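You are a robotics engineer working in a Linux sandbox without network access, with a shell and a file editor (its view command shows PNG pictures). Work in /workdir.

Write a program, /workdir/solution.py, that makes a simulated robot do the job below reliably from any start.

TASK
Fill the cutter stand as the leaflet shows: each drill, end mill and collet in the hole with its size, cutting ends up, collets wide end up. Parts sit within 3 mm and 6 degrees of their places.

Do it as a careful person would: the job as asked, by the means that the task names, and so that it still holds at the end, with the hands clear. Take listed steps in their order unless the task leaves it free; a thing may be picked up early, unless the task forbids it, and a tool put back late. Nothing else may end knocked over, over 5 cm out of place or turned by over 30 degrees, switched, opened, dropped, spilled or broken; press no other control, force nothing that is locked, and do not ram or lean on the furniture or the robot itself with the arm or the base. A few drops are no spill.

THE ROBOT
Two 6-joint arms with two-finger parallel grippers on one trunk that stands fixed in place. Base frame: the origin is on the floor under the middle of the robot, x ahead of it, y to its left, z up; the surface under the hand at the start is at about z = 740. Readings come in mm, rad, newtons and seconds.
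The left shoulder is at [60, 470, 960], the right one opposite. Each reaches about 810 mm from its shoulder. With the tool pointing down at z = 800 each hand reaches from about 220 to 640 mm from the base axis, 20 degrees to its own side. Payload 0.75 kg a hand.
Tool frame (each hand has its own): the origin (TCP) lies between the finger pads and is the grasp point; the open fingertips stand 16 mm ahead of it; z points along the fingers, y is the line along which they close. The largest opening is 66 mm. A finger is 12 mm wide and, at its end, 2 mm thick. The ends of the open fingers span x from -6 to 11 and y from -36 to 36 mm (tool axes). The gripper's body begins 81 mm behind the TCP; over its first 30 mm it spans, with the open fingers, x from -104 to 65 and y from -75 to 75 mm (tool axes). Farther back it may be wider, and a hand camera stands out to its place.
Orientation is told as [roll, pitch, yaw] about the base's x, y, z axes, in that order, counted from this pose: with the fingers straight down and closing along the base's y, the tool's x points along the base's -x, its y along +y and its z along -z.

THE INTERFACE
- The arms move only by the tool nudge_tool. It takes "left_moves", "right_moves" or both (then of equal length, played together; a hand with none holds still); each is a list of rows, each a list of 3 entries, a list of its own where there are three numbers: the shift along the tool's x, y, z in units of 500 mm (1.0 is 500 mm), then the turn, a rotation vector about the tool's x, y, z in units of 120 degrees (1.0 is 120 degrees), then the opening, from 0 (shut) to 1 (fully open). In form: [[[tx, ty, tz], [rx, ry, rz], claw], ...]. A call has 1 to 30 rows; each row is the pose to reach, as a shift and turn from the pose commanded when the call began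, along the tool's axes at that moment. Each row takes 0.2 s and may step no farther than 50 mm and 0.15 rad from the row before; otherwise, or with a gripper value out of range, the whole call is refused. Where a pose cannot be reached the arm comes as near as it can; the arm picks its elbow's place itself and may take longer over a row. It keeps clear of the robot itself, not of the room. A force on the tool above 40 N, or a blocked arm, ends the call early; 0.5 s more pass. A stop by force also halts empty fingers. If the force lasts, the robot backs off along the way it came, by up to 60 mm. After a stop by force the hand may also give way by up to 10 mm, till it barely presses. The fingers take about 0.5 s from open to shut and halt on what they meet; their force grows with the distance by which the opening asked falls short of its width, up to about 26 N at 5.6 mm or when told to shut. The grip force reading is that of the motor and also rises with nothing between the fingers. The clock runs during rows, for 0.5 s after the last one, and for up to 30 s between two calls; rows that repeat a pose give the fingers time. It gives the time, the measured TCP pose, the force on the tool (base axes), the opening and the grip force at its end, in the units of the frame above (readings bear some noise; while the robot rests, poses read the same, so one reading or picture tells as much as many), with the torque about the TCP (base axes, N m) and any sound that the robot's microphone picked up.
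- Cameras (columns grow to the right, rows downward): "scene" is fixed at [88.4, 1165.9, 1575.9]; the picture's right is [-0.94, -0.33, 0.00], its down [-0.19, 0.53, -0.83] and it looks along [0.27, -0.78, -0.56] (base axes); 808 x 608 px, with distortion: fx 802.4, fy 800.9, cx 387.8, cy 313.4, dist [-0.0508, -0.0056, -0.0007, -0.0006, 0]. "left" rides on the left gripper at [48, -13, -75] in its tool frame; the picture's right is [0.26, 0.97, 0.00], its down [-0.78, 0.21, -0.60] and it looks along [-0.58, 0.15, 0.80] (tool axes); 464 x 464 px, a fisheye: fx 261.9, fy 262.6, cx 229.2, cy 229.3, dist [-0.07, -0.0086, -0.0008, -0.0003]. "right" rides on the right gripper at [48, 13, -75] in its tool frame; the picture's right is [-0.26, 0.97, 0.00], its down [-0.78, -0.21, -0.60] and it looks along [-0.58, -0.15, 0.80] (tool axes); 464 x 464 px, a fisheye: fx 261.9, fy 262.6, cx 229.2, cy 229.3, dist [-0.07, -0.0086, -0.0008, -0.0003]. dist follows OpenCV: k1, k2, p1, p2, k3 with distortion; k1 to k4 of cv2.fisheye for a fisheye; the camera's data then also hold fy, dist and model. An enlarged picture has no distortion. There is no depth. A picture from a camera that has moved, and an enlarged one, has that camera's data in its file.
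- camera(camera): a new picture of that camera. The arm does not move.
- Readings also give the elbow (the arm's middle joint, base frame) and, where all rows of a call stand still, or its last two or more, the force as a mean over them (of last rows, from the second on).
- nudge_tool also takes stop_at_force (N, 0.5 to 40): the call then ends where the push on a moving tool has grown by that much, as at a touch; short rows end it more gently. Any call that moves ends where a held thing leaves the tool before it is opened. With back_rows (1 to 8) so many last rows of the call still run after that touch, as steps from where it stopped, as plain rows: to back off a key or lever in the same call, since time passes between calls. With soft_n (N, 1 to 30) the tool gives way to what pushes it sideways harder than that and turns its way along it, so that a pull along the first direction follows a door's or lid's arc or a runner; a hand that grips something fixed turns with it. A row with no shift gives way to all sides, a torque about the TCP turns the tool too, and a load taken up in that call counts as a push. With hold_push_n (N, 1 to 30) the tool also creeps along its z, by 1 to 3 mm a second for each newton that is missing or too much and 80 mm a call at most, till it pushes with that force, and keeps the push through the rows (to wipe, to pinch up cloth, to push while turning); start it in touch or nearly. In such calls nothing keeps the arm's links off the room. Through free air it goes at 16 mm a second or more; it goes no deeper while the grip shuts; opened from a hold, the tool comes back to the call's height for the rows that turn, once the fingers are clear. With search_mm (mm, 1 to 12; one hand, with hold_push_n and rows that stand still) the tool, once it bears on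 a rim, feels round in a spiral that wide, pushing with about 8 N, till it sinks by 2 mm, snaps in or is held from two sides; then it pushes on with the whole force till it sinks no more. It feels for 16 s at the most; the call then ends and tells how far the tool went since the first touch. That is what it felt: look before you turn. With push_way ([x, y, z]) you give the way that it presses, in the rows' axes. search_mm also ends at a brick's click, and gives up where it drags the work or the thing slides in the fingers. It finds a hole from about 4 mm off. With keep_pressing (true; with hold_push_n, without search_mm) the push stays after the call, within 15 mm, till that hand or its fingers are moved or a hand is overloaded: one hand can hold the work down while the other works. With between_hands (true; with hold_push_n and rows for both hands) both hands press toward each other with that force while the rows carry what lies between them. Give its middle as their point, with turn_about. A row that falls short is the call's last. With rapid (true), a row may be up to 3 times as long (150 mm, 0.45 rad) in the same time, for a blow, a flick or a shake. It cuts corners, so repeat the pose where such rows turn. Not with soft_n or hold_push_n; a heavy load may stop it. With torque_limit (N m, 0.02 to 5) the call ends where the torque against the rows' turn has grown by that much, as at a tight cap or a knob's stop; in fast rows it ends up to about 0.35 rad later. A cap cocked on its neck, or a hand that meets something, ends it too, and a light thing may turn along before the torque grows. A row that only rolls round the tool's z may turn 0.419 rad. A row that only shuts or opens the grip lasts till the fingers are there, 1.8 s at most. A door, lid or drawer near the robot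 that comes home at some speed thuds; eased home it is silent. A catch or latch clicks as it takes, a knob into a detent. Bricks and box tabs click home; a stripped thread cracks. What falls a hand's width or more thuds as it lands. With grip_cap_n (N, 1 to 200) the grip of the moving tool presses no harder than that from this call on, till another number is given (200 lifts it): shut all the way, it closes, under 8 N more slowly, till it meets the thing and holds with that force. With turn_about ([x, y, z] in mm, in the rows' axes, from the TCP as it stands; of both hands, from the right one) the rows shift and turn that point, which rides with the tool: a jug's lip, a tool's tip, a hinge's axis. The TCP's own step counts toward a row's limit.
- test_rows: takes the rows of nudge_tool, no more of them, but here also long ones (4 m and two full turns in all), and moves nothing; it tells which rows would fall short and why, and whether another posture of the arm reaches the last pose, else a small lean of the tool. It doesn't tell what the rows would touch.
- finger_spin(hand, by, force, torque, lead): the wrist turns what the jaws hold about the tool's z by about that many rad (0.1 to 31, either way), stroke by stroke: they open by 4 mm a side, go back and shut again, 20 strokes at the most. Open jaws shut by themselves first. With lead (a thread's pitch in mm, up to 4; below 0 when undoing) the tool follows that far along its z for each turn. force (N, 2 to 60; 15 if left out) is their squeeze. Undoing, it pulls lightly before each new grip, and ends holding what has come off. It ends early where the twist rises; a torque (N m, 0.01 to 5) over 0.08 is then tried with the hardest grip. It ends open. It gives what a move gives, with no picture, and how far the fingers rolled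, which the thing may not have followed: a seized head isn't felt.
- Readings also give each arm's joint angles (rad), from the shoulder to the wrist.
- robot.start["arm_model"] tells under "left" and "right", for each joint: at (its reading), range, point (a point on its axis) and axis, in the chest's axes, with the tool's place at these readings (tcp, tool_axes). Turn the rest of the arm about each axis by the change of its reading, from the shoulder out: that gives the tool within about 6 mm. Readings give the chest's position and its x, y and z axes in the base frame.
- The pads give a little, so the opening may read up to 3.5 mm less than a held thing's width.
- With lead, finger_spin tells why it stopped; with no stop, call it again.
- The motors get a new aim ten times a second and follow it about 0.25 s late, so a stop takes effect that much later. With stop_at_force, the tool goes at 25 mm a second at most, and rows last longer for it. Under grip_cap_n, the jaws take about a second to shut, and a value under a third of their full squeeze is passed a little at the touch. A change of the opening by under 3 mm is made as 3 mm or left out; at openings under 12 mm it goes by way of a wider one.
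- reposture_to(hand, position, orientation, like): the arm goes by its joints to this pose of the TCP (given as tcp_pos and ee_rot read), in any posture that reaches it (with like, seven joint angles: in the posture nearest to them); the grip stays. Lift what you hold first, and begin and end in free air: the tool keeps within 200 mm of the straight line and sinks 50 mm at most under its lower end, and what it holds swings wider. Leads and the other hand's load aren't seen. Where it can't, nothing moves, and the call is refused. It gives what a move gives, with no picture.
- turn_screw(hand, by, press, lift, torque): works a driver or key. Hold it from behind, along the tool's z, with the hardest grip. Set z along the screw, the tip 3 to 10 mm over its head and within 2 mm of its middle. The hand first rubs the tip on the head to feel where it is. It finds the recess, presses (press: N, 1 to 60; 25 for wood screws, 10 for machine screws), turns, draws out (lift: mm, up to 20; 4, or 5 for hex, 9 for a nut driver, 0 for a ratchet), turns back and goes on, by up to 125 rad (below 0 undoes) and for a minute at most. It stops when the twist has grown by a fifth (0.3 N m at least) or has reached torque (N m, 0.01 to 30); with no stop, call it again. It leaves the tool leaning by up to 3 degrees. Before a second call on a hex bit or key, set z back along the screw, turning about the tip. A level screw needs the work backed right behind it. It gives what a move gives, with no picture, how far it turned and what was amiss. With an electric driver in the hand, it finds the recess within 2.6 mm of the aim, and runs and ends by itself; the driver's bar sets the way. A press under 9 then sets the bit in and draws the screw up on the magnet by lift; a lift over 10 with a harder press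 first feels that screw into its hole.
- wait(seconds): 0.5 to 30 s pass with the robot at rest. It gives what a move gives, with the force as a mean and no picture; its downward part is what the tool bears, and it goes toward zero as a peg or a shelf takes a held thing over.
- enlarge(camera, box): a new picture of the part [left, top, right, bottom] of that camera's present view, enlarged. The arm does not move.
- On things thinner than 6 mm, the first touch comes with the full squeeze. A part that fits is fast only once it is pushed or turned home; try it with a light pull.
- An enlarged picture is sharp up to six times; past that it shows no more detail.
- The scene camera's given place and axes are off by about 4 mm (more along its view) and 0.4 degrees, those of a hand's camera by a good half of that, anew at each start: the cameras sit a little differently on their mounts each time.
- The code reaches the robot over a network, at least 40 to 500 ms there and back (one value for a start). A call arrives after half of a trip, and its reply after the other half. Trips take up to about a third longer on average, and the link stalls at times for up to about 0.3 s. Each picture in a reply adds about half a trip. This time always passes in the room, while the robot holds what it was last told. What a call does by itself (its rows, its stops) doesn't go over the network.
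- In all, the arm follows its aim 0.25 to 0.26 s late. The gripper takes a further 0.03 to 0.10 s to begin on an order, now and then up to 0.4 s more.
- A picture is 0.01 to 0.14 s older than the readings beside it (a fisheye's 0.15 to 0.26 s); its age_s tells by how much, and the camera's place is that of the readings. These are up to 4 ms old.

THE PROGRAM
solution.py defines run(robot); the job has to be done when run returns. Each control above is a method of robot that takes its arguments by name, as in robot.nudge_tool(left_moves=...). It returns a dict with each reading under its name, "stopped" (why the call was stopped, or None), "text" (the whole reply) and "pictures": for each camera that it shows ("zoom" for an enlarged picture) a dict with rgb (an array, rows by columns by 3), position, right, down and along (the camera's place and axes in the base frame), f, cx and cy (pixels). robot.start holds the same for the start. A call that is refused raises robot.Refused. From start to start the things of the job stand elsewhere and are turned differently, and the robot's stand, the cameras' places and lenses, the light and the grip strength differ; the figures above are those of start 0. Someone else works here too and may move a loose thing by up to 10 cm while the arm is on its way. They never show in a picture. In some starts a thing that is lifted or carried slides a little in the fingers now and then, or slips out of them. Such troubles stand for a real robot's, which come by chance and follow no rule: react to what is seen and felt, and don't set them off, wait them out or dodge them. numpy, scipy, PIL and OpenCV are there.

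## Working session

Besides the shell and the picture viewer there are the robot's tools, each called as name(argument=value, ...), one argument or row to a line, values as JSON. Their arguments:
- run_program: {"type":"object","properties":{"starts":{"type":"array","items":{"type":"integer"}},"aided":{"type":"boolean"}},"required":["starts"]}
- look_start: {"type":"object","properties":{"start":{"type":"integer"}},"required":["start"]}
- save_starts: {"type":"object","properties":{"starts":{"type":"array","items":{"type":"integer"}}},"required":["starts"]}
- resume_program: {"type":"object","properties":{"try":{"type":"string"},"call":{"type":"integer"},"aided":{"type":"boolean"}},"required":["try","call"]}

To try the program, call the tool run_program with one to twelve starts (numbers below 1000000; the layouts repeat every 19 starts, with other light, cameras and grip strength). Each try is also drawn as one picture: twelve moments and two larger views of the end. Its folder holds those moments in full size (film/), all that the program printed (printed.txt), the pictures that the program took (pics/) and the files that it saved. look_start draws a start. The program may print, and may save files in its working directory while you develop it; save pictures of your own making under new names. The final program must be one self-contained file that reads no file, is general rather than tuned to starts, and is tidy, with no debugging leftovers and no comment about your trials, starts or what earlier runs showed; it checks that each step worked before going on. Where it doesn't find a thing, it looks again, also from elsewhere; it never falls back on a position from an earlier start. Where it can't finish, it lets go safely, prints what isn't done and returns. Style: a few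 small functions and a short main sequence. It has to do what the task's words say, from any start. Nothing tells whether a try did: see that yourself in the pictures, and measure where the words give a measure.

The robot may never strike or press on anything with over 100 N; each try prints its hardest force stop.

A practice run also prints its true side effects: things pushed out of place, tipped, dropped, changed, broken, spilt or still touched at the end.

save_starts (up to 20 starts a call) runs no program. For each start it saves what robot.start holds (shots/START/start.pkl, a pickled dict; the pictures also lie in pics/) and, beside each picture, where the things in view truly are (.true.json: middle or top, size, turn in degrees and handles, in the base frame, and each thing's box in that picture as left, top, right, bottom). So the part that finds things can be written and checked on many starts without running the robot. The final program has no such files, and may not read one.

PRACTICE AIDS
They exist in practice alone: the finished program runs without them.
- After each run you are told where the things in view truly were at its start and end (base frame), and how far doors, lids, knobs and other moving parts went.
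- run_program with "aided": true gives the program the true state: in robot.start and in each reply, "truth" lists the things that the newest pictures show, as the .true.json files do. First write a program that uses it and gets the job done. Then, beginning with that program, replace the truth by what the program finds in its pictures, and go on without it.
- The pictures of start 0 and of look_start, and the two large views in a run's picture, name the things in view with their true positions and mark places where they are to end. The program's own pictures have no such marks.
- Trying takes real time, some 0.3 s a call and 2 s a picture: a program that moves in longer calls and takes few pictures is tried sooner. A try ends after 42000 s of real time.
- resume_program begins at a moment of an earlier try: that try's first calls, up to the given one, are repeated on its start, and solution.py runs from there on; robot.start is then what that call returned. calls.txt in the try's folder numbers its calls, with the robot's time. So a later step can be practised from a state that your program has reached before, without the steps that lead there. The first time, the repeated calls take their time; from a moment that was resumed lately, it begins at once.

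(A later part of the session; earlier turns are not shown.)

```bash
cd /workdir && sed -n 1,420p dev/core.py | cut -c1-200
```

```text
"""Fill the cutter stand as its leaflet shows: drills, then end mills, then collets.

Lengths are in mm. Places are told in the stand's frame: its origin is under the stand's middle,
on the mat, with x toward the drills' row, y toward the small sizes and z up.
"""
import contextlib
import copy
import functools
from dataclasses import dataclass

import cv2
import numpy as np
from scipy.optimize import least_squares
from scipy.spatial.transform import Rotation

MAX_OPENING = 66.0
MAT_HEIGHT = 754.0

# The parts, named by kind and size, and the stand's holes
DRILL, MILL, COLLET = "drill", "end mill", "collet"
HOLES = {**{(DRILL, 6 + i): np.array([57.0, 111 - 37 * i, 50]) for i in range(7)},
         **{(MILL, 6 + 2 * i): np.array([7.0, 105 - 42 * i, 36]) for i in range(6)},
         **{(COLLET, 6 + 2 * i): np.array([-43.0, 105 - 42 * i, 22]) for i in range(6)}}
HOLE_DEPTH = {DRILL: 30.5, MILL: 20.5, COLLET: 14.0}
LENGTHS = dict(zip(HOLES, [93, 109, 117, 125, 133, 142, 151, 57, 63, 72, 83, 87, 92] + [34] * 6))
COLLET_RADIUS = 13.0
COLLET_RINGS = [(0, 9.3), (23, 12.5), (27, 13), (34, 10.3)]  # its edges: height and radius
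COLLET_TAPER = np.radians(8)
LABEL_OFFSET = np.array([-23.0, 0, 0])

# The board and what is fixed to it, as boxes (lowest corner, highest corner)
MAT = np.array([[-190, -405, -14], [130, 407, 0]], float)
STEPS = np.array([[[x, -135, 0], [x + 50, 135, top]] for x, top in ((-75, 22), (-25, 36), (25, 50))], float)
RAILS = {DRILL: np.array([[[x - 5, 162, 0], [x + 5, 405, 18]] for x in (-62.5, -2.5)]),
         MILL: np.array([[[x - 5, -399, 0], [x + 5, -167, 18]] for x in (21.5, 57.5)])}
TRAYS = np.array([[[x - 18, -372, 0], [x + 18, -179, 7]] for x in (-129, -64)], float)
CLEATS = np.array([[[-20, y - 5, 0], [20, y + 5, 10]] for y in (-141, 141)]
                  + [[[-86, y - 20, 0], [-76, y + 20, 10]] for y in (-75, 75)], float)
WOOD = np.vstack([STEPS, *RAILS.values(), TRAYS, CLEATS])

# The plinth that bears the arms, in the robot's base frame
PLINTH = np.array([[[-400, -700, 0], [176, 700, 830]]], float)
GLYPHS = {  # the digits printed on the stand: 28 rows of 20 bits, two to the millimetre
    "0": "000000000001f0007fe00ffe00fff01f0f83e0783e0783c0783c07c3c03c3c03c3c03c"
         "3c03c3c03c3c03c3c03c3c03c3c0783e0781e0781f0f80fff00ffe007fc000f0000000",
    "1": "00000000000060003f0007f001ff003ff003cf0030f0000f0000f0000f0000f0000f00"
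         "00f0000f0000f0000f0000f0000f0000f0000f0000f001fff83fffc3fffc3fffc00000",
    "2": "000000000001f8007fe00fff01fff83f0f83e07c3c07c0007c0007c00078000f8001f8"
         "003f0007e001fc001f8007e0007c000f8001f0003e0003fff83fffc3fffc3fffc00000",
    "4": "0000000000000f0001f0003f0007f0007f000ff001ff001df0038f0078f0070f00e0f0"
         "1e0f01c0f0380f0780f07fffe7ffff7ffff7ffff000f8000f0000f0000f0000f000000",
    "6": "000000000000f8003fe007ff00fff01f0f81e0783e0003c0003c0003c7c03dff03fff0"
         "3fff83e07c3c07c3c03c3c03c3c03c3c03c1e07c1f0f80fff807ff003fe000f0000000",
    "7": "00000000003fffc3fffc3fffc3fffc0007c00078000f0000f0001e0003e0003c0007c0"
         "0078000f0000f0001f0001e0003e0003c0003c0003c0003c0003c0007c0007c0000000",
    "8": "000000000001f000ffe01fff03f3f83e0f83c0783c0783c0783c0781e0f00ffe007fc0"
         "0ffe01f3f03c0787c07c7803c7803c7803c7c07c3c0783f1f81fff00ffe001f0000000",
    "9": "000000000001f000ffc01ffe03fff03f1f07c0f87c0787c07c7c07c7c07c7c07c3e0fc"
         "3fffc1fffc0fffc03c3c0003800078000783c0f03e1f01fff01ffc00ffc001e0000000",
}


# ---------------------------------------------------------------- geometry

EX, EY, EZ = np.eye(3)


def unit(v):
    return v / np.linalg.norm(v, axis=-1, keepdims=True)


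def turn(axis, angle=1.0):
    """Rotation matrices for one or many rotation vectors axis * angle."""
    vectors = np.asarray(angle, float)[..., None] * axis
    return Rotation.from_rotvec(vectors.reshape(-1, 3)).as_matrix().reshape(vectors.shape + (3,))


def turn_of(R):
    return Rotation.from_matrix(R).as_rotvec()


def pose(R, p):
    R, p = np.asarray(R, float), np.asarray(p, float)
    T = np.zeros(np.broadcast_shapes(R.shape[:-2], p.shape[:-1]) + (4, 4))
    T[..., :3, :3], T[..., :3, 3], T[..., 3, 3] = R, p, 1
    return T


def inverse(T):
    return np.linalg.inv(T)


def apply(T, points):
    """Points carried by a pose; many poses give one set of points each."""
    points = np.asarray(points, float)
    if points.ndim == 1:
        return T[..., :3, :3] @ points + T[..., :3, 3]
    return points @ np.swapaxes(T[..., :3, :3], -1, -2) + T[..., None, :3, 3]


def shifted(T, by):
    return pose(T[..., :3, :3], T[..., :3, 3] + by)


def drawn_back(T, by):
    return shifted(T, -by * T[..., :3, 2])


def between(A, B, share):
    """Poses on the straight way from A to B."""
    R = turn(turn_of(B[:3, :3] @ A[:3, :3].T), share) @ A[:3, :3]
    return pose(R, A[:3, 3] + np.asarray(share)[..., None] * (B[:3, 3] - A[:3, 3]))


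def facing(yaw, tilt, roll=0.0):
    """Tool axes (degrees): fingers down, rolled, tilted toward the heading yaw."""
    yaw, tilt, roll = np.radians(np.broadcast_arrays(yaw, tilt, roll))
    return turn(EZ, yaw) @ turn(EY, -tilt) @ turn(EZ, roll) @ np.diag([-1.0, 1, -1])


def best(rated):
    """Of tuples that begin with a rating, the one rated highest."""
    return max(rated, key=lambda entry: entry[0])


def choices(*ranges):
    return [a.ravel() for a in np.meshgrid(*ranges, indexing="ij")]


# ---------------------------------------------------------------- kinematics
# Joints: waist, shoulder and elbow pitch, forearm roll, wrist bend, tool roll.

TOOL_AXES = np.array([[0, 0, 1], [0, 1, 0], [-1, 0, 0.0]])


def link_axes(q):
    upper = turn(EZ, q[..., 0]) @ turn(EY, q[..., 1])
    fore = upper @ turn(EY, q[..., 2])
    rolled = fore @ turn(EX, q[..., 3])
    return upper, fore, rolled, rolled @ turn(EY, q[..., 4]) @ turn(EX, q[..., 5])


def forward(links, q):
    """The tool's pose as seen from the shoulder."""
    upper, fore, _, hand = link_axes(q)
    return pose(hand @ TOOL_AXES,
                links[0] * upper[..., 0] + links[1] * fore[..., 0] + links[2] * hand[..., 0])


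def backward(links, T):
    """Joint angles, elbow up; a pose out of reach gives a straight elbow."""
    wrist = T[..., :3, 3] - links[2] * T[..., :3, 2]
    far = np.linalg.norm(wrist, axis=-1)
    elbow = np.arccos(np.clip((far**2 - links[0]**2 - links[1]**2) / (2 * links[0] * links[1]), -1, 1))
    waist = np.arctan2(wrist[..., 1], wrist[..., 0])
    shoulder = -np.arcsin(wrist[..., 2] / far) - np.arctan2(
        links[1] * np.sin(elbow), links[0] + links[1] * np.cos(elbow))
    fore = turn(EZ, waist) @ turn(EY, shoulder + elbow)
    W = np.swapaxes(fore, -1, -2) @ T[..., :3, :3] @ TOOL_AXES.T
    return np.stack([waist, shoulder, elbow, np.arctan2(W[..., 1, 0], -W[..., 2, 0]),
                     np.arccos(np.clip(W[..., 0, 0], -1, 1)), np.arctan2(W[..., 0, 1], W[..., 0, 2])], -1)


def jacobian(links, q):
    """The shift (m) and the turn about the shoulder that each joint gives the tool, in columns."""
    steps = forward(links, q + 1e-5 * np.eye(6)) @ inverse(forward(links, q))
    return np.c_[steps[:, :3, 3] / 1000, turn_of(steps[:, :3, :3])].T / 1e-5


def weight_torque(q):
    """Roughly what the arm's own weight does to each joint, in N m."""
    upper, fore, rolled, hand = link_axes(q)
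    m3 = 0.9 * (90 * hand[..., 0] + 15 * hand[..., 2])
    m2 = m3 + 420 * fore[..., 0]
    m1 = m2 + 686 * upper[..., 0]
    pairs = [(m1, EZ), (m1, upper[..., 1]), (m2, upper[..., 1]),
             (m3, fore[..., 0]), (m3, rolled[..., 1]), (m3, hand[..., 0])]
    return np.stack([(np.cross(m, -9.81e-3 * EZ) * axis).sum(-1) for m, axis in pairs], -1)


def joint_room(q):
    """How far (rad) the joints stay from their limits, a straight elbow or wrist, and too low a forearm."""
    low = np.array([-1.55, -2.9, 0.2, -2.9, 0.25, -2.95])
    high = np.array([1.55, -0.17, 2.8, 2.9, 2.15, 2.95])
    wrist_height = -300 * (np.sin(q[..., 1]) + np.sin(q[..., 1] + q[..., 2]))
    return np.minimum(np.minimum(q - low, high - q).min(-1), (wrist_height + 95) / 150)


# ---------------------------------------------------------------- pictures

def camera_pose(picture):
    axes = np.array([picture["right"], picture["down"], picture["along"]]).T
    return pose(Rotation.from_matrix(axes).as_matrix(), picture["position"])


class View:
    """A picture with its lens and the place of its camera."""

    def __init__(self, picture, place):
        self.lens, self.place = picture, place
        self.q = self.tool = self.opening = self.tint = None  # set for a hand's camera
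        self.rgb = picture["rgb"].astype(np.float32)
        self.centre = np.array([picture["cx"], picture["cy"]])
        self.focal = np.array([picture["f"], picture.get("fy", picture["f"])])

    def told_in(self, frame):
        """The same view, with places told in another frame."""
        view = copy.copy(self)
        view.place, view.tool = inverse(frame) @ self.place, inverse(frame) @ self.tool
        return view

    def pixels(self, points):
        return project(self.lens, apply(inverse(self.place), points))

    def rays(self, pixels):
        """Unit directions, in the camera's axes, of a hand camera's pixels."""
        xy = (pixels - self.centre) / self.focal
        if self.lens.get("model") == "fisheye":
            xy = cv2.fisheye.undistortPoints(xy.reshape(-1, 1, 2), np.eye(3), np.array(self.lens["dist"]))
            xy = xy.reshape(pixels.shape)
        return unit(np.concatenate([xy, np.ones_like(xy[..., :1])], -1))

    def sample(self, points, image=None):
        """The picture's values at a 2-d array of points in the room."""
        uv = self.pixels(points).astype(np.float32)
        return cv2.remap(self.rgb if image is None else image, uv[..., 0], uv[..., 1], cv2.INTER_LINEAR)

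    def shows(self, points, border=4):
        uv, size = self.pixels(points), np.array(self.rgb.shape[1::-1])
        inside = ((uv > border) & (uv < size - 1 - border)).all(-1)
        if self.lens.get("model") == "fisheye":
            inside &= np.linalg.norm(uv - self.centre, axis=-1) < 0.53 * size[0]
        return inside

    def sees(self, points):
        """Whether points are in a hand camera's picture and not behind the fingers."""
        eye = apply(inverse(self.tool), self.place[:3, 3])
        ray = apply(inverse(self.tool), points) - eye
        at_tips = eye + ray * (16 - eye[2]) / np.maximum(ray[..., 2:], 1e-3)
        between_fingers = (np.abs(at_tips[..., 1]) < self.opening / 2 - 3) & (at_tips[..., 0] > -70)
        return self.shows(points) & ((at_tips[..., 0] > 12) | between_fingers)


def project(lens, points):
    """Pixels of points given in the camera's axes."""
    xy, depth = points[..., :2], points[..., 2:]
    k = lens.get("dist")
    if lens.get("model") == "fisheye":
        r = np.linalg.norm(xy, axis=-1, keepdims=True) + 1e-9
        a = np.minimum(np.arctan2(r, depth), 1.5)
        xy = xy / r * a * (1 + k[0] * a**2 + k[1] * a**4 + k[2] * a**6 + k[3] * a**8)
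    else:
        xy = np.clip(xy / np.maximum(depth, 1e-3), -1.8, 1.8)
        if k is not None:
            r2 = (xy**2).sum(-1, keepdims=True)
            xy = xy * (1 + k[0] * r2 + k[1] * r2**2)
    return xy * [lens["f"], lens.get("fy", lens["f"])] + [lens["cx"], lens["cy"]]


def patch(centre, rows, columns, step):
    """A level grid of points as seen from above: rows run toward -x, columns toward -y."""
    x, y = np.meshgrid((rows / 2 - 0.5 - np.arange(rows)) * step,
                       (columns / 2 - 0.5 - np.arange(columns)) * step, indexing="ij")
    return np.dstack([x, y, 0 * x]) + centre


def vertex(a, b, c):
    """Where the parabola through three evenly spaced values peaks, from the middle one."""
    return np.clip(0.5 * (a - c) / np.minimum(a - 2 * b + c, -1e-9), -1, 1)


def best_match(image, template):
    """The template's shift from the image's middle (pixels, up and left) and its score."""
    score = np.nan_to_num(cv2.matchTemplate(image, template, cv2.TM_CCOEFF_NORMED))
    i, j = np.unravel_index(score[1:-1, 1:-1].argmax(), np.array(score.shape) - 2) + np.array([1, 1])
    found = np.array([i + vertex(*score[i - 1:i + 2, j]), j + vertex(*score[i, j - 1:j + 2])])
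    return (np.array(score.shape) - 1) / 2 - found, score[i, j]


@functools.cache
def label_image(size, blur):
    text = str(size)
    ink = np.zeros((32, 10 + 20 * len(text)), np.float32)
    for i, digit in enumerate(text):
        rows = [f"{int(GLYPHS[digit][k:k + 5], 16):020b}" for k in range(0, 140, 5)]
        left = 5 + 19.2 * i + 0.4 * (len(text) - 1)
        ink += cv2.warpAffine(np.array([list(map(int, r)) for r in rows], np.float32),
                              np.float32([[1, 0, left], [0, 1, 2]]), ink.shape[::-1])
    return cv2.GaussianBlur(1 - ink, (0, 0), blur)


def find_labels(view, reach):
    """The stand's size labels, sought within reach (mm): their places and where they appear."""
    red, pairs = np.ascontiguousarray(view.rgb[..., 0]), []
    for (_, size), hole in HOLES.items():
        place = hole + LABEL_OFFSET
        blur = 1.6 * np.linalg.norm(view.place[:3, 3] - place) / view.focal[0]
        template = label_image(size, round(float(np.clip(blur, 1, 2.4)), 1))
        if view.shows(place, 12) and unit(view.place[:3, 3] - place)[2] > 0.3:
            grid = patch(place, *(np.array(template.shape) + 4 * round(reach)), 0.5)
            shift, score = best_match(view.sample(grid, red), template)
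            if score > 0.72:
                pairs.append((place, place + np.append(shift / 2, 0)))
    if not pairs:
        return np.zeros((0, 3)), np.zeros((0, 3))
    places, seen = np.array(pairs).transpose(1, 0, 2)
    shift = seen - places
    allowed = 0.8 + 0.004 * reach * np.linalg.norm(places[:, None] - places, axis=2)
    agree = np.linalg.norm(shift[:, None] - shift, axis=2) < allowed
    keep = agree[agree.sum(1).argmax()]
    return places[keep], seen[keep]


# ---------------------------------------------------------------- finding the board

def greenness(rgb):
    """About 1 on the mat, 0 on grey things and -1 on wood."""
    return (rgb[..., 1] - rgb[..., 0]) / (rgb[..., 1] + rgb[..., 0] + 12) / 0.14


def within(points, boxes, margin=0.0):
    """Whether points lie over any of the boxes."""
    xy, boxes = points[..., None, :2], np.reshape(boxes, (-1, 2, 3))
    return ((xy > boxes[:, 0, :2] - margin) & (xy < boxes[:, 1, :2] + margin)).all(-1).any(-1)


def find_board(views):
    """A score and the stand's rough pose in the views' frame, from the mat's outline and the wood on it."""
    step, top = 5.0, STEPS[1, 1, 2]
    room = patch([520, 50, MAT_HEIGHT], 340, 380, step)
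    low, high = (np.array([greenness(view.sample(grid)) * view.shows(grid) for view in views]) for grid in (room, room + top * EZ))
    green, wood = np.float32(low.max(0) > 0.45), np.float32(high.min(0) < -0.45)
    matches = []
    for yaw in np.radians(np.arange(-45, 46, 1.5)):
        grid = patch([0, 0, 0], 181, 201, step) @ turn(EZ, yaw)
        mat = within(grid, MAT) & ~within(grid, WOOD)
        score = (cv2.matchTemplate(green, np.float32(mat * 2 - 1), cv2.TM_CCORR)
                 + cv2.matchTemplate(wood, np.float32(within(grid, STEPS)), cv2.TM_CCORR)) / mat.sum()
        i, j = np.unravel_index(score.argmax(), score.shape)
        matches.append((score[i, j], pose(turn(EZ, yaw), room[i + 90, j + 100])))
    return best(matches)


# ---------------------------------------------------------------- parts and free room

class Trouble(Exception):
    """A step did not work; it may be tried again after a new look."""


@dataclass(eq=False)
class Part:
    kind: str
    size: int
    ends: np.ndarray = None  # middles of its foot and its top; None while its place is not known
    seated: bool = False
    first_place: np.ndarray = None  # its ends when it was first taken
    lost_at: np.ndarray = None  # x and y of its middle when it last went missing

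    def __str__(self):
        return f"{self.size} mm {self.kind}"

    @property
    def hole(self):
        return HOLES[self.kind, self.size]

    @property
    def length(self):
        return LENGTHS[self.kind, self.size]

    @property
    def radius(self):
        return COLLET_RADIUS if self.kind == COLLET else self.size / 2

    @property
    def upright(self):
        return abs(axis_of(self.ends)[2]) > 0.9

    def lying(self, foot, axis):
        return np.array([foot, foot + self.length * axis])

    def lose(self):
        self.lost_at, self.ends, self.seated = self.ends.mean(0)[:2], None, False

    def home(self):
        return self.lying(self.hole - HOLE_DEPTH[self.kind] * EZ, EZ)


def axis_of(ends):
    return unit(ends[1] - ends[0])


@functools.cache
def hand_balls(sign, opening):
    """Balls (x, y, z, radius) that fill the fingers, the body, the cameras and the wrist."""
    balls = []
    for back in (1.5, 4, 7, 11, 16, 22, 29, 38, 49, 62, 78):
        half, r = 5.0 + 0.3 * back, min(1.0 + 0.21 * back, 14)
        for x in np.linspace(r - half, half - r, 4 if back < 12 else 3 if back < 30 else 2):
            balls += [(x, side * (opening / 2 + 0.05 * back + r), 16 - back, r) for side in (-1, 1)]
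    balls += [(x, y, -90, 14) for x in (-27, -5, 17) for y in np.linspace(-63, 63, 7)]
    balls += [(53, -13 * sign, -82, 17), (35, -13 * sign, -92, 14)]
    balls += [(x, y, -117, 27) for x in (-55, -76, -97) for y in (-14, 14)]
    return np.array(balls + [(0, 0, z, 42) for z in (-130, -165, -200)], float)


def rod_balls(ends, radius):
    count = int(np.linalg.norm(ends[1] - ends[0]) / max(radius, 5)) + 1
    inset = radius * axis_of(ends)
    return np.c_[np.linspace(ends[0] + inset, ends[1] - inset, count), np.full(count, radius)]


def box_distance(points, boxes):
    p = points[..., None, :]
    return np.linalg.norm(np.maximum(np.maximum(boxes[:, 0] - p, p - boxes[:, 1]), 0), axis=-1).min(-1)


def rod_distance(points, ends, radius):
    offset, axis = points - ends.mean(0), axis_of(ends)
    along = offset @ axis
    across = np.sqrt(np.maximum((offset**2).sum(-1) - along**2, 0))
```

```bash
cd /workdir && sed -n 420,860p dev/core.py
```

```text
    across = np.sqrt(np.maximum((offset**2).sum(-1) - along**2, 0))
    return np.hypot(np.maximum(np.abs(along) - np.linalg.norm(ends[1] - ends[0]) / 2, 0),
                    np.maximum(across - radius, 0))


def ball_gap(points, radii, balls):
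    return (np.linalg.norm(points[..., None, :] - balls[:, :3], axis=-1) - balls[:, 3]).min(-1) - radii


def floor_under(points):
    """The height of the mat, or of the wood on it, under some points."""
    return np.max([within(points, box) * box[1, 2] for box in WOOD], axis=0)


def scenery_distance(p):
    """How far points are from the table, the board and the leaflet behind it."""
    leaflet = np.maximum.reduce([0.9 * (138 + 0.48 * (p[..., 2] + 14) - p[..., 0]),
                                 np.abs(p[..., 1]) - 240, p[..., 2] - 290])
    return np.minimum.reduce([p[..., 2] - MAT[0, 2], box_distance(p, np.vstack([WOOD, [MAT]])), leaflet])


# ---------------------------------------------------------------- finding loose parts

def chroma(rgb):
    return np.log((rgb[..., 1:] + 4) / (rgb[..., :2] + 4))


def mat_tint(rgb, known):
    """The mat's chroma in a picture that shows enough of it."""
    mat = (greenness(rgb) > 0.45) & (rgb[..., 1] > 60) & (rgb[..., 1] < 245)
    return np.median(chroma(rgb[mat]), 0) if known is None or mat.mean() > 0.1 else known


def metal(view, points):
    """How much points look like steel, and like gold, rather than like the mat, wood or their shade."""
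    rgb = cv2.GaussianBlur(view.sample(points), (0, 0), 0.6)
    tint = chroma(rgb) - view.tint
    grey = tint @ [-2.48, 3.57]
    pale_wood = (rgb[..., 0] > 205) & (tint[..., 1] < -0.03)
    return np.float32(np.clip((grey - 0.3) / 0.35, 0, 1) * ~pale_wood), np.float32(np.clip(-2 * grey - 1, 0, 1))


def at_height(view, points, z):
    """Where the lines of sight through some points reach another height."""
    eye = view.place[:3, 3]
    return eye + (points - eye) * (eye[2] - z) / (eye[2] - points[..., 2:])


def peaks_of(score, least, apart):
    """The places of a map's peaks, the highest first."""
    peaks = np.argwhere((score == cv2.dilate(score, np.ones((apart, apart)))) & (score > least))
    return peaks[np.argsort(-score[tuple(peaks.T)])]


def find_bores(view, middle, reach, step):
    """Collet tops within reach of a point, in its level: each one's middle, bore and score."""
    count = int(21 / step) | 1
    radius = np.linalg.norm(patch([0, 0, 0], count, count, step), axis=2)
    grid = patch(middle, *[count + 2 * int(reach / step)] * 2, step)
    red = cv2.morphologyEx(view.sample(grid)[..., 0], cv2.MORPH_CLOSE, np.ones([int(1 / step) | 1] * 2))
    steel, top = metal(view, grid)[0], np.float32(radius < 10)

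    def mean(image, weights):
        return cv2.matchTemplate(np.float32(image), weights / weights.sum(), cv2.TM_CCORR)

    seen, bores, scores = mean(view.sees(grid), top) > 0.999, np.arange(4, 19), []
    for bore in bores:
        ring = np.float32(1 / (1 + np.exp((bore / 2 + 0.1 - radius) / (0.6 * step))))
        fits = seen & (mean(steel, ring * top) > 0.45) & (mean(red, 1 - ring) < 0.72 * mean(red, ring * top) - 3)
        scores.append(np.where(fits, cv2.matchTemplate(red, ring, cv2.TM_CCOEFF_NORMED, mask=top), 0))
    found, scores = [], np.array(scores)
    bores = bores + 1.6 * (1 - unit(view.place[:3, 3] - middle)[2]) ** 2  # a slanting view makes a bore look narrow
    for i, j in peaks_of(scores.max(0), 0.7, count):
        k = scores[1:-1, i, j].argmax() + 1
        found.append((grid[i + count // 2, j + count // 2], bores[k] + vertex(*scores[k - 1:k + 2, i, j]), scores[k, i, j]))
    return found


def find_lumps(view, middle, reach):
    """Points on lumps of steel, of about a collet's size, on the board within reach of a point."""
    grid = patch(middle, reach, reach, 2.0)
    steel = metal(view, grid)[0] * view.sees(grid) * within(at_height(view, grid, 0), MAT)
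    return [grid[i, j] for i, j in peaks_of(cv2.GaussianBlur(steel, (0, 0), 4), 0.3, 11)]


def collet_edges(eye, ends):
    """Lines along which a collet shows edges from the side: its rings, its outline and its slits."""
    axis = axis_of(ends)
    rings = np.array([rim_points(eye, ends + height * axis, radius, np.linspace(-85, 85, 13))
                      for height, radius in COLLET_RINGS])
    return np.vstack([rings, np.linspace(rings[0], rings[1], 13, axis=1)[[0, 4, 6, 8, 12]]])


def fallen_collet(middle, heading):
    return middle + np.outer([-17, 17], turn(EZ, np.radians(heading)) @ turn(EY, -COLLET_TAPER) @ EX)


def find_fallen(view, middle, reach, step):
    """The best match for a collet that lies on its side within reach of a point, in its level: score and ends."""
    rim, span = int(26 / step), 2 * int(reach / step) + 1
    grid = patch(middle, span + 2 * rim, span + 2 * rim, step)
    rows, columns = np.gradient(cv2.GaussianBlur(view.sample(grid), (0, 0), 0.8), axis=(0, 1))
    field = ((rows + 1j * columns) ** 2).sum(2) * view.sees(grid)
    field /= np.abs(field) + 30
    steely = cv2.blur(metal(view, grid)[0], [int(18 / step)] * 2)[rim:-rim, rim:-rim] > 0.2
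    matches = []
    for heading in np.arange(0, 360, 12 * step):
        ends = fallen_collet(middle, heading)
        lines = (middle - at_height(view, collet_edges(view.place[:3, 3], ends), middle[2]))[..., :2] / step
        places = np.clip(np.round((lines[:, 1:] + lines[:, :-1]) / 2).astype(int) + rim, 0, 2 * rim).reshape(-1, 2)
        ways = (unit(np.diff(lines, axis=1)) @ [1, -1j]).ravel() ** 2
        score = -sum((field[i:i + span, j:j + span] * way).real for (i, j), way in zip(places, ways)) * steely / len(ways)
        i, j = np.unravel_index(score.argmax(), score.shape)
        matches.append((score[i, j], ends - middle + grid[i + rim, j + rim]))
    return best(matches)


@dataclass
class Bar:
    """What looks like a lying cutter; its ends are the foot and the tip."""
    ends: np.ndarray
    width: float
    gold: bool
    whole: bool


def trace_bar(view, middle, axis):
    """Follow a bar of metal from a point on it to both its ends."""
    along, across = np.arange(-160, 160, 0.5), np.arange(-12, 12.1, 0.5)
    for _ in range(3):
        side = np.cross(EZ, axis)
        strip = middle + along[:, None, None] * axis + across[:, None] * side
        seen = view.sees(strip) & within(at_height(view, strip, 0), MAT, -2)
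        steel, gold = metal(view, strip) * seen
        filled = steel + gold
        on = np.uint8(filled[:, np.abs(across) < 2.6].mean(1) > 0.3)
        runs = cv2.connectedComponents(cv2.morphologyEx(on[:, None], cv2.MORPH_CLOSE, np.ones((9, 1))))[1][:, 0]
        run = np.flatnonzero((runs == runs[len(along) // 2]) & (runs > 0))
        if len(run) < 50:
            return None
        width = np.median(filled[run].sum(1)) / 2
        weights = filled[run] * (np.abs(across) < width / 2 + 3) + 1e-3
        slope, offset = np.polyfit(along[run], weights @ across / weights.sum(1), 1, w=weights.sum(1))
        ends = middle + along[run[[0, -1]], None] * (axis + slope * side) + offset * side
        middle, axis = ends.mean(0), axis_of(ends)
    shade = np.log(view.sample(strip)[run][:, np.abs(across) < 0.4 * width, 0] + 20)
    rough = [shade[rows].std(0).mean() + 3 * gold[run][rows].mean() for rows in (slice(8, 48), slice(-48, -8))]
    around = seen[max(run[0] - 6, 0):run[-1] + 7, np.abs(across) < width / 2 + 1]
    return Bar(ends if rough[0] < rough[1] else ends[::-1], width, gold[run].sum() > 0.15 * filled[run].sum(), around.all())


def find_bars(view, middle, reach):
    """The bars of metal on the board within reach of a point, in its level."""
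    grid = patch(middle, reach, reach, 2.0)
    filled = sum(metal(view, grid)) * view.sees(grid) * within(at_height(view, grid, 0), MAT, -4)
    axes, ridges = turn(EZ, np.radians(np.arange(0, 180, 6))) @ EX, []
    for axis in axes:
        along, across = (np.abs(patch([0, 0, 0], 25, 25, 2.0) @ a) for a in (axis, np.cross(EZ, axis)))
        bands = [np.float32((along < 18) & (np.abs(across - offset) < 2)) for offset in (0, 13)]
        ridges.append(cv2.filter2D(filled, -1, bands[0] / bands[0].sum() - 2 * bands[1] / bands[1].sum()))
    bars, ridges = [], np.array(ridges)
    for i, j in peaks_of(ridges.max(0), 0.45, 7):
        if all(rod_distance(grid[i, j], bar.ends, bar.width / 2) > 3 for bar in bars):
            bar = trace_bar(view, grid[i, j], axes[ridges[:, i, j].argmax()])
            if bar and all(np.linalg.norm((bar.ends - b.ends).mean(0)) > 6 for b in bars):
                bars.append(bar)
    return bars


# ---------------------------------------------------------------- an arm

# Spread of an arm's errors: shoulder shift and turn, joint zeros, joint flex, camera shift and turn.
ERROR_SPREAD = np.array([20, 20, 5, 0.004, 0.004, 0.05] + [1e-6, 0.02, 0.02, 0.04, 0.04, 0.04]
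                        + [1e-6, 0.001, 0.002, 0.006, 0.006, 0.006] + [2.5, 2.5, 3.5, 0.004, 0.004, 0.004])
# How a joint trails its command: by its load (rad per N m), by friction (rad, and more under load), by chance.
SAG = np.array([0, 2.55, 2.45, 12.5, 6.7, 0]) / 1000
FRICTION = np.array([5.3, 3.2, 3.2, 3.6, 3.1, 4.5]) / 1000
FRICTION_BY_LOAD = 0.0011
JITTER = np.array([1.8, 2.2, 3.4, 4.5, 3.0, 4.5]) / 1000


class Arm:
    """One arm with its camera. Poses are true ones in the stand's frame, by a model fitted on the labels."""

    def __init__(self, robot, side, parts):
        self.robot, self.side, self.parts, self.reply = robot, side, parts, robot.start
        self.sign = 1 if side == "left" else -1
        model = robot.start["arm_model"][side]
        points = np.array([model["point"][i] for i in (1, 3, 5)] + [model["tcp"]])
        self.links = np.linalg.norm(np.diff(points, axis=0), axis=1)
        self.shoulder = pose(np.eye(3), points[0] + np.round(robot.start["chest position"]))
        self.base = np.eye(4)
        self.errors = np.zeros(len(ERROR_SPREAD))
        self.mount, self.tint, self.sightings = None, None, []
        self.opening, self.friction, self.doubt = MAX_OPENING, FRICTION, np.eye(12) * 0.001**2
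        self.guess_command()
        self.other, self.stops = None, []  # the other arm, and the poses at which this one was stopped
        self.held, self.grasp = None, None  # the part in the fingers and its ends in the tool's frame

    # What the readings mean

    def reading(self, name):
        return self.reply[f"{self.side}_{name}"]

    def read_pose(self):
        R = Rotation.from_euler("xyz", self.reading("ee_rot")).as_matrix()
        return pose(R @ facing(0, 0), self.reading("tcp_pos"))

    def joints(self):
        return backward(self.links, inverse(self.shoulder) @ self.read_pose())

    def root(self, errors):
        return self.base @ self.shoulder @ pose(turn(errors[3:6]), errors[:3])

    def tool(self, q=None, errors=None):
        """Where the tool truly is at these joint readings."""
        q = self.joints() if q is None else q
        e = self.errors if errors is None else errors
        return self.root(e) @ forward(self.links, q + e[6:12] + e[12:18] * weight_torque(q))

    def inward(self, T):
        """The level direction from a pose to the shoulder."""
        return unit((self.root(self.errors) - T)[:3, 3] * [1, 1, 0])

    def eye(self, errors=None):
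        """The camera's pose in the tool's frame."""
        e = self.errors if errors is None else errors
        return self.mount @ pose(turn(e[21:24]), e[18:21])

    def solve(self, T):
        """The joint readings at which the tool truly has this pose."""
        q = backward(self.links, inverse(self.root(self.errors)) @ T) - self.errors[6:12]
        return q - self.errors[12:18] * weight_torque(q)

    def refit(self):
        """Fit the arm's errors to all labels that its camera has seen."""
        q = np.array([s[0] for s in self.sightings])
        which = np.concatenate([[i] * len(s[1]) for i, s in enumerate(self.sightings)])
        places, rays = (np.vstack([s[k] for s in self.sightings]) for k in (1, 2))

        def misfit(x):
            errors = x * ERROR_SPREAD
            cameras = inverse(self.tool(q, errors) @ self.eye(errors))[which]
            miss = np.cross(rays, apply(cameras, places[:, None])[:, 0]).ravel() / 0.5
            return np.append(miss / (1 + miss**2 / 4) ** 0.25, x)

        self.errors = least_squares(misfit, self.errors / ERROR_SPREAD, method="lm", xtol=1e-4).x * ERROR_SPREAD

    # Looking

    def look(self):
        """A picture from the hand at rest."""
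        self.reply = self.robot.wait(seconds=0.5)
        return self.view_of(self.robot.camera(camera=self.side)["pictures"][self.side])

    def zoom(self, points, least=80):
        """An enlarged picture of some points in the room."""
        lens = self.robot.start["pictures"][self.side]
        uv = project(lens, apply(inverse(self.tool() @ self.eye()), points))
        half = np.clip(np.ptp(uv, axis=0).max() / 2, least / 2, 150)
        middle = np.clip((uv.min(0) + uv.max(0)) / 2, half, np.array(lens["rgb"].shape[1::-1]) - half)
        box = [int(v) for v in (*(middle - half), *(middle + half))]
        return self.view_of(self.robot.enlarge(camera=self.side, box=box)["pictures"]["zoom"])

    def view_of(self, picture):
        if self.mount is None:
            self.mount = inverse(self.read_pose()) @ camera_pose(picture)
        q = backward(self.links, inverse(self.shoulder) @ camera_pose(picture) @ inverse(self.mount))
        view = View(picture, self.tool(q) @ self.eye())
        self.tint = mat_tint(view.rgb, self.tint)
        view.q, view.tool, view.opening, view.tint = q, self.tool(q), self.reading("finger_gap"), self.tint
        return view

    def learn(self, view, reaches=(3,), least=3):
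        """Improve the model with the labels in a view; tells whether there were enough."""
        known, errors = self.sightings, self.errors
        for reach in reaches:
            places, seen = find_labels(view, reach)
            if len(places) < least:
                self.sightings, self.errors = known, errors
                break
            self.sightings = known + [(view.q, places, unit(apply(inverse(view.place), seen)))]
            self.refit()
            view.place = self.tool(view.q) @ self.eye()
        return self.sightings is not known

    # Free room

    def balls(self, opening=None):
        hand = hand_balls(self.sign, round(self.opening if opening is None else opening))
        return hand if self.held is None else np.vstack([hand, rod_balls(self.grasp, self.held.radius)])

    def obstacles(self, but=None):
        """The parts that lie or stand about, as rods; a lost one might be standing in its hole."""
        return [(p.home() if p.ends is None else p.ends, p.radius) for p in self.parts
                if (p.ends is not None or p.lost_at is not None) and p not in (but, self.held, self.other.held)]

    def clearance(self, T, balls, but=None):
        """The least gap between balls that ride on the poses T and the scenery, the plinth and the parts."""
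        p = apply(T, balls[:, :3])
        gaps = [scenery_distance(p), box_distance(apply(self.shoulder @ inverse(self.root(self.errors)), p), PLINTH)]
        gaps += [rod_distance(p, *rod) for rod in self.obstacles(but)]
        return (np.min(gaps, axis=0) - balls[:, 3]).min(-1)

    def gap_to_other(self, T, balls):
        theirs, place = self.other.balls(), self.other.tool()
        if np.linalg.norm(T[..., :3, 3] - place[:3, 3], axis=-1).min() > 450:
            return np.full(T.shape[:-2], np.inf)
        theirs = np.c_[apply(place, theirs[:, :3]), theirs[:, 3]]
        return ball_gap(apply(T, balls[:, :3]), balls[:, 3], theirs).min(-1)

    def leeway(self, q):
        T, balls = self.tool(q), self.balls()
        return np.minimum(self.clearance(T, balls), self.gap_to_other(T, balls))

    def is_free(self, start, end, margin):
        """Whether the way by the joints keeps the margin, or near its ends nearly as much room as they have."""
        far = np.linalg.norm(np.diff(self.tool(np.array([start, end]))[:, :3, 3], axis=0))
        far += 150 * np.abs(end - start).max()
        share = np.linspace(0, 1, int(far / 20) + 4)
        gaps = self.leeway(start + share[:, None] * (end - start))
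        needed = np.minimum(gaps[0] - 1 + 0.08 * far * share, gaps[-1] - 1 + 0.08 * far * (1 - share))
        return (gaps >= np.minimum(needed, margin)).all()

    def route(self, T, margin):
        """The shortest free way to a pose, as joint readings, by way of raised poses where need be; or None."""
        def raised(T):
            q = self.solve(np.array([shifted(T, up * EZ + far * self.inward(T)) for up, far in (
                (0, 0), (50, 0), (50, 20), (40, 70), (110, 30), (100, 140), (190, 80), (230, 170))]))
            return [q[0], *q[1:][(joint_room(q[1:]) > 0) & (self.leeway(q[1:]) > margin)]]

        outs, ins = raised(self.tool()), raised(T)
        free_outs = [q for q in outs if q is outs[0] or self.is_free(outs[0], q, margin)]
        free_ins = [q for q in ins if q is ins[0] or self.is_free(q, ins[0], margin)]
        ways = [np.array([outs[0], a, b, ins[0]]) for a in free_outs for b in free_ins]
        ways.sort(key=lambda way: np.linalg.norm(np.diff(way, axis=0), axis=1).sum())
        return next((list(way[1:]) for way in ways if self.is_free(way[1], way[2], margin)), None)

    # Moving

    def aim(self, q, way=0):
        """The command that holds the joints at these readings, or brings them there if they come that way."""
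        torque = weight_torque(q)
        return q - SAG * torque + way * (self.friction + FRICTION_BY_LOAD * np.abs(torque))

    def guess_command(self):
        """Take the present command, which is never told, from the readings; later moves will refine it."""
        self.command = self.aim(self.joints())
        spread = jacobian(self.links, self.command) * 0.01
        self.doubt[:6], self.doubt[:, :6] = 0, 0
        self.doubt[:6, :6] = spread @ spread.T

    def send(self, commands):
        """Run rows of joint commands; a call that stops early raises Trouble."""
        for first in range(0, len(commands), 30):
            chunk = np.array(commands[first:first + 30])
            steps = inverse(forward(self.links, self.command)) @ forward(self.links, chunk)
            rows = [[(T[:3, 3] / 500).tolist(), (np.degrees(turn_of(T[:3, :3])) / 120).tolist(),
                     float(self.opening / MAX_OPENING)] for T in steps]
            try:
                self.reply = self.other.reply = self.robot.nudge_tool(**{f"{self.side}_moves": rows})
            except self.robot.Refused as refusal:
                raise Trouble(f"the {self.side} arm's move was refused: {refusal}") from refusal
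            self.command = chunk[-1]
            if self.reply["stopped"] or "out of reach" in self.reply["text"]:
                self.guess_command()
                self.stops.append(self.tool())
                raise Trouble(f"the {self.side} arm stopped: {self.reply['stopped'] or 'out of reach'}")

    def follow(self, path, in_air=True):
        """Bring the joint readings along a path, leading each joint by what its friction holds back."""
        start = here = self.joints()
        if joint_room(np.array(path)).min() < min(-0.12, joint_room(start) - 0.02):
            raise Trouble(f"the {self.side} arm cannot take that way")
        way, commands = np.zeros(6), []
        for q in path:
            moves = np.abs(q - here) > 0.0004
            way = np.where(moves, np.sign(q - here), way)
            if not commands:
                commands.append(self.aim(here, way))
            here = np.where(moves, q, here)
            commands.append(self.aim(here, way))
        self.send(self.in_small_steps(commands + commands[-1:] * 2 + [self.aim(here)]))
        if in_air:
            self.learn_lag(way * ((here - start) * way > 0.006), self.joints() - here)

    def in_small_steps(self, commands):
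        rows = [self.command]
        for q in commands:
            step = inverse(forward(self.links, rows[-1])) @ forward(self.links, q)
            count = max(np.linalg.norm(step[:3, 3]) / 42, np.linalg.norm(turn_of(step[:3, :3])) / 0.125)
            rows += list(np.linspace(rows[-1], q, int(count) + 2)[1:])
        return rows[1:]

    def learn_lag(self, way, missed):
        """Kalman update of the commanded pose and of the joints' friction, from how a move fell out."""
        telling = way != 0
        H = np.c_[inverse(jacobian(self.links, self.command)), -np.diag(way)][telling]
        self.doubt[:6, :6] += np.eye(6) * 0.0001**2
        gain = self.doubt @ H.T @ inverse(H @ self.doubt @ H.T + np.diag(JITTER[telling] ** 2))
        change = gain @ missed[telling]
        self.doubt -= gain @ H @ self.doubt
        self.friction = self.friction + change[6:]
        self.command = backward(self.links, pose(turn(change[3:6]), 1000 * change[:3]) @ forward(self.links, self.command))

    def swing(self, stops):
        """Go through some joint readings, starting and stopping gently."""
        path = [self.joints()]
        for end in stops:
            start = path[-1]
            poses = forward(self.links, np.linspace(start, end, 9))
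            length = np.linalg.norm(np.diff(poses[:, :3, 3], axis=0), axis=1).sum()
            if np.abs(end - start).max() > 0.004:
                count = int(max(length / 26, np.abs(end - start).max() / 0.085)) + 3
                share = 0.5 - 0.5 * np.cos(np.linspace(0, np.pi, count + 1)[1:])
                path += list(start + share[:, None] * (end - start))
        if len(path) > 1:
            self.follow(path[1:])

    def go(self, T, margin=22.0):
        """Go to a pose, keeping clear of everything known."""
        way = self.route(T, margin) or self.route(T, margin / 2)
        if way is None:
            raise Trouble(f"the {self.side} arm finds no free way")
        self.swing(way)

    def slide(self, T, step=6.0, in_air=True):
        """Go to a pose along a straight line."""
        start = self.tool()
        length = np.linalg.norm((T - start)[:3, 3]) + 150 * np.linalg.norm(turn_of(T[:3, :3] @ start[:3, :3].T))
        count = int(length / step) + 2
        self.follow(self.solve(between(start, T, np.arange(1, count + 1) / count)), in_air)

    def stir(self, start, end, point):
        """Press on from one pose to another while the command circles, to shake a carried point free of friction."""
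        q, row = self.solve(between(start, end, np.linspace(0, 1, 18))), np.arange(18)
        moves = (apply(self.tool(q[0] + 1e-4 * np.eye(3, 6)), point) - apply(self.tool(q[0]), point)) / 1e-4
        radius = 5.5 * np.minimum.reduce([(row + 1) / 2, (17 - row) / 3, np.ones(18)])
        circle = radius[:, None] * (turn(EZ, 0.4 * np.pi * row) @ EX) @ inverse(moves) @ np.eye(3, 6)
        self.send(self.in_small_steps(self.aim(q + circle, np.sign(q[-1] - q[0]) * [0, 0.4, 0, 1, 1, 1])))
```

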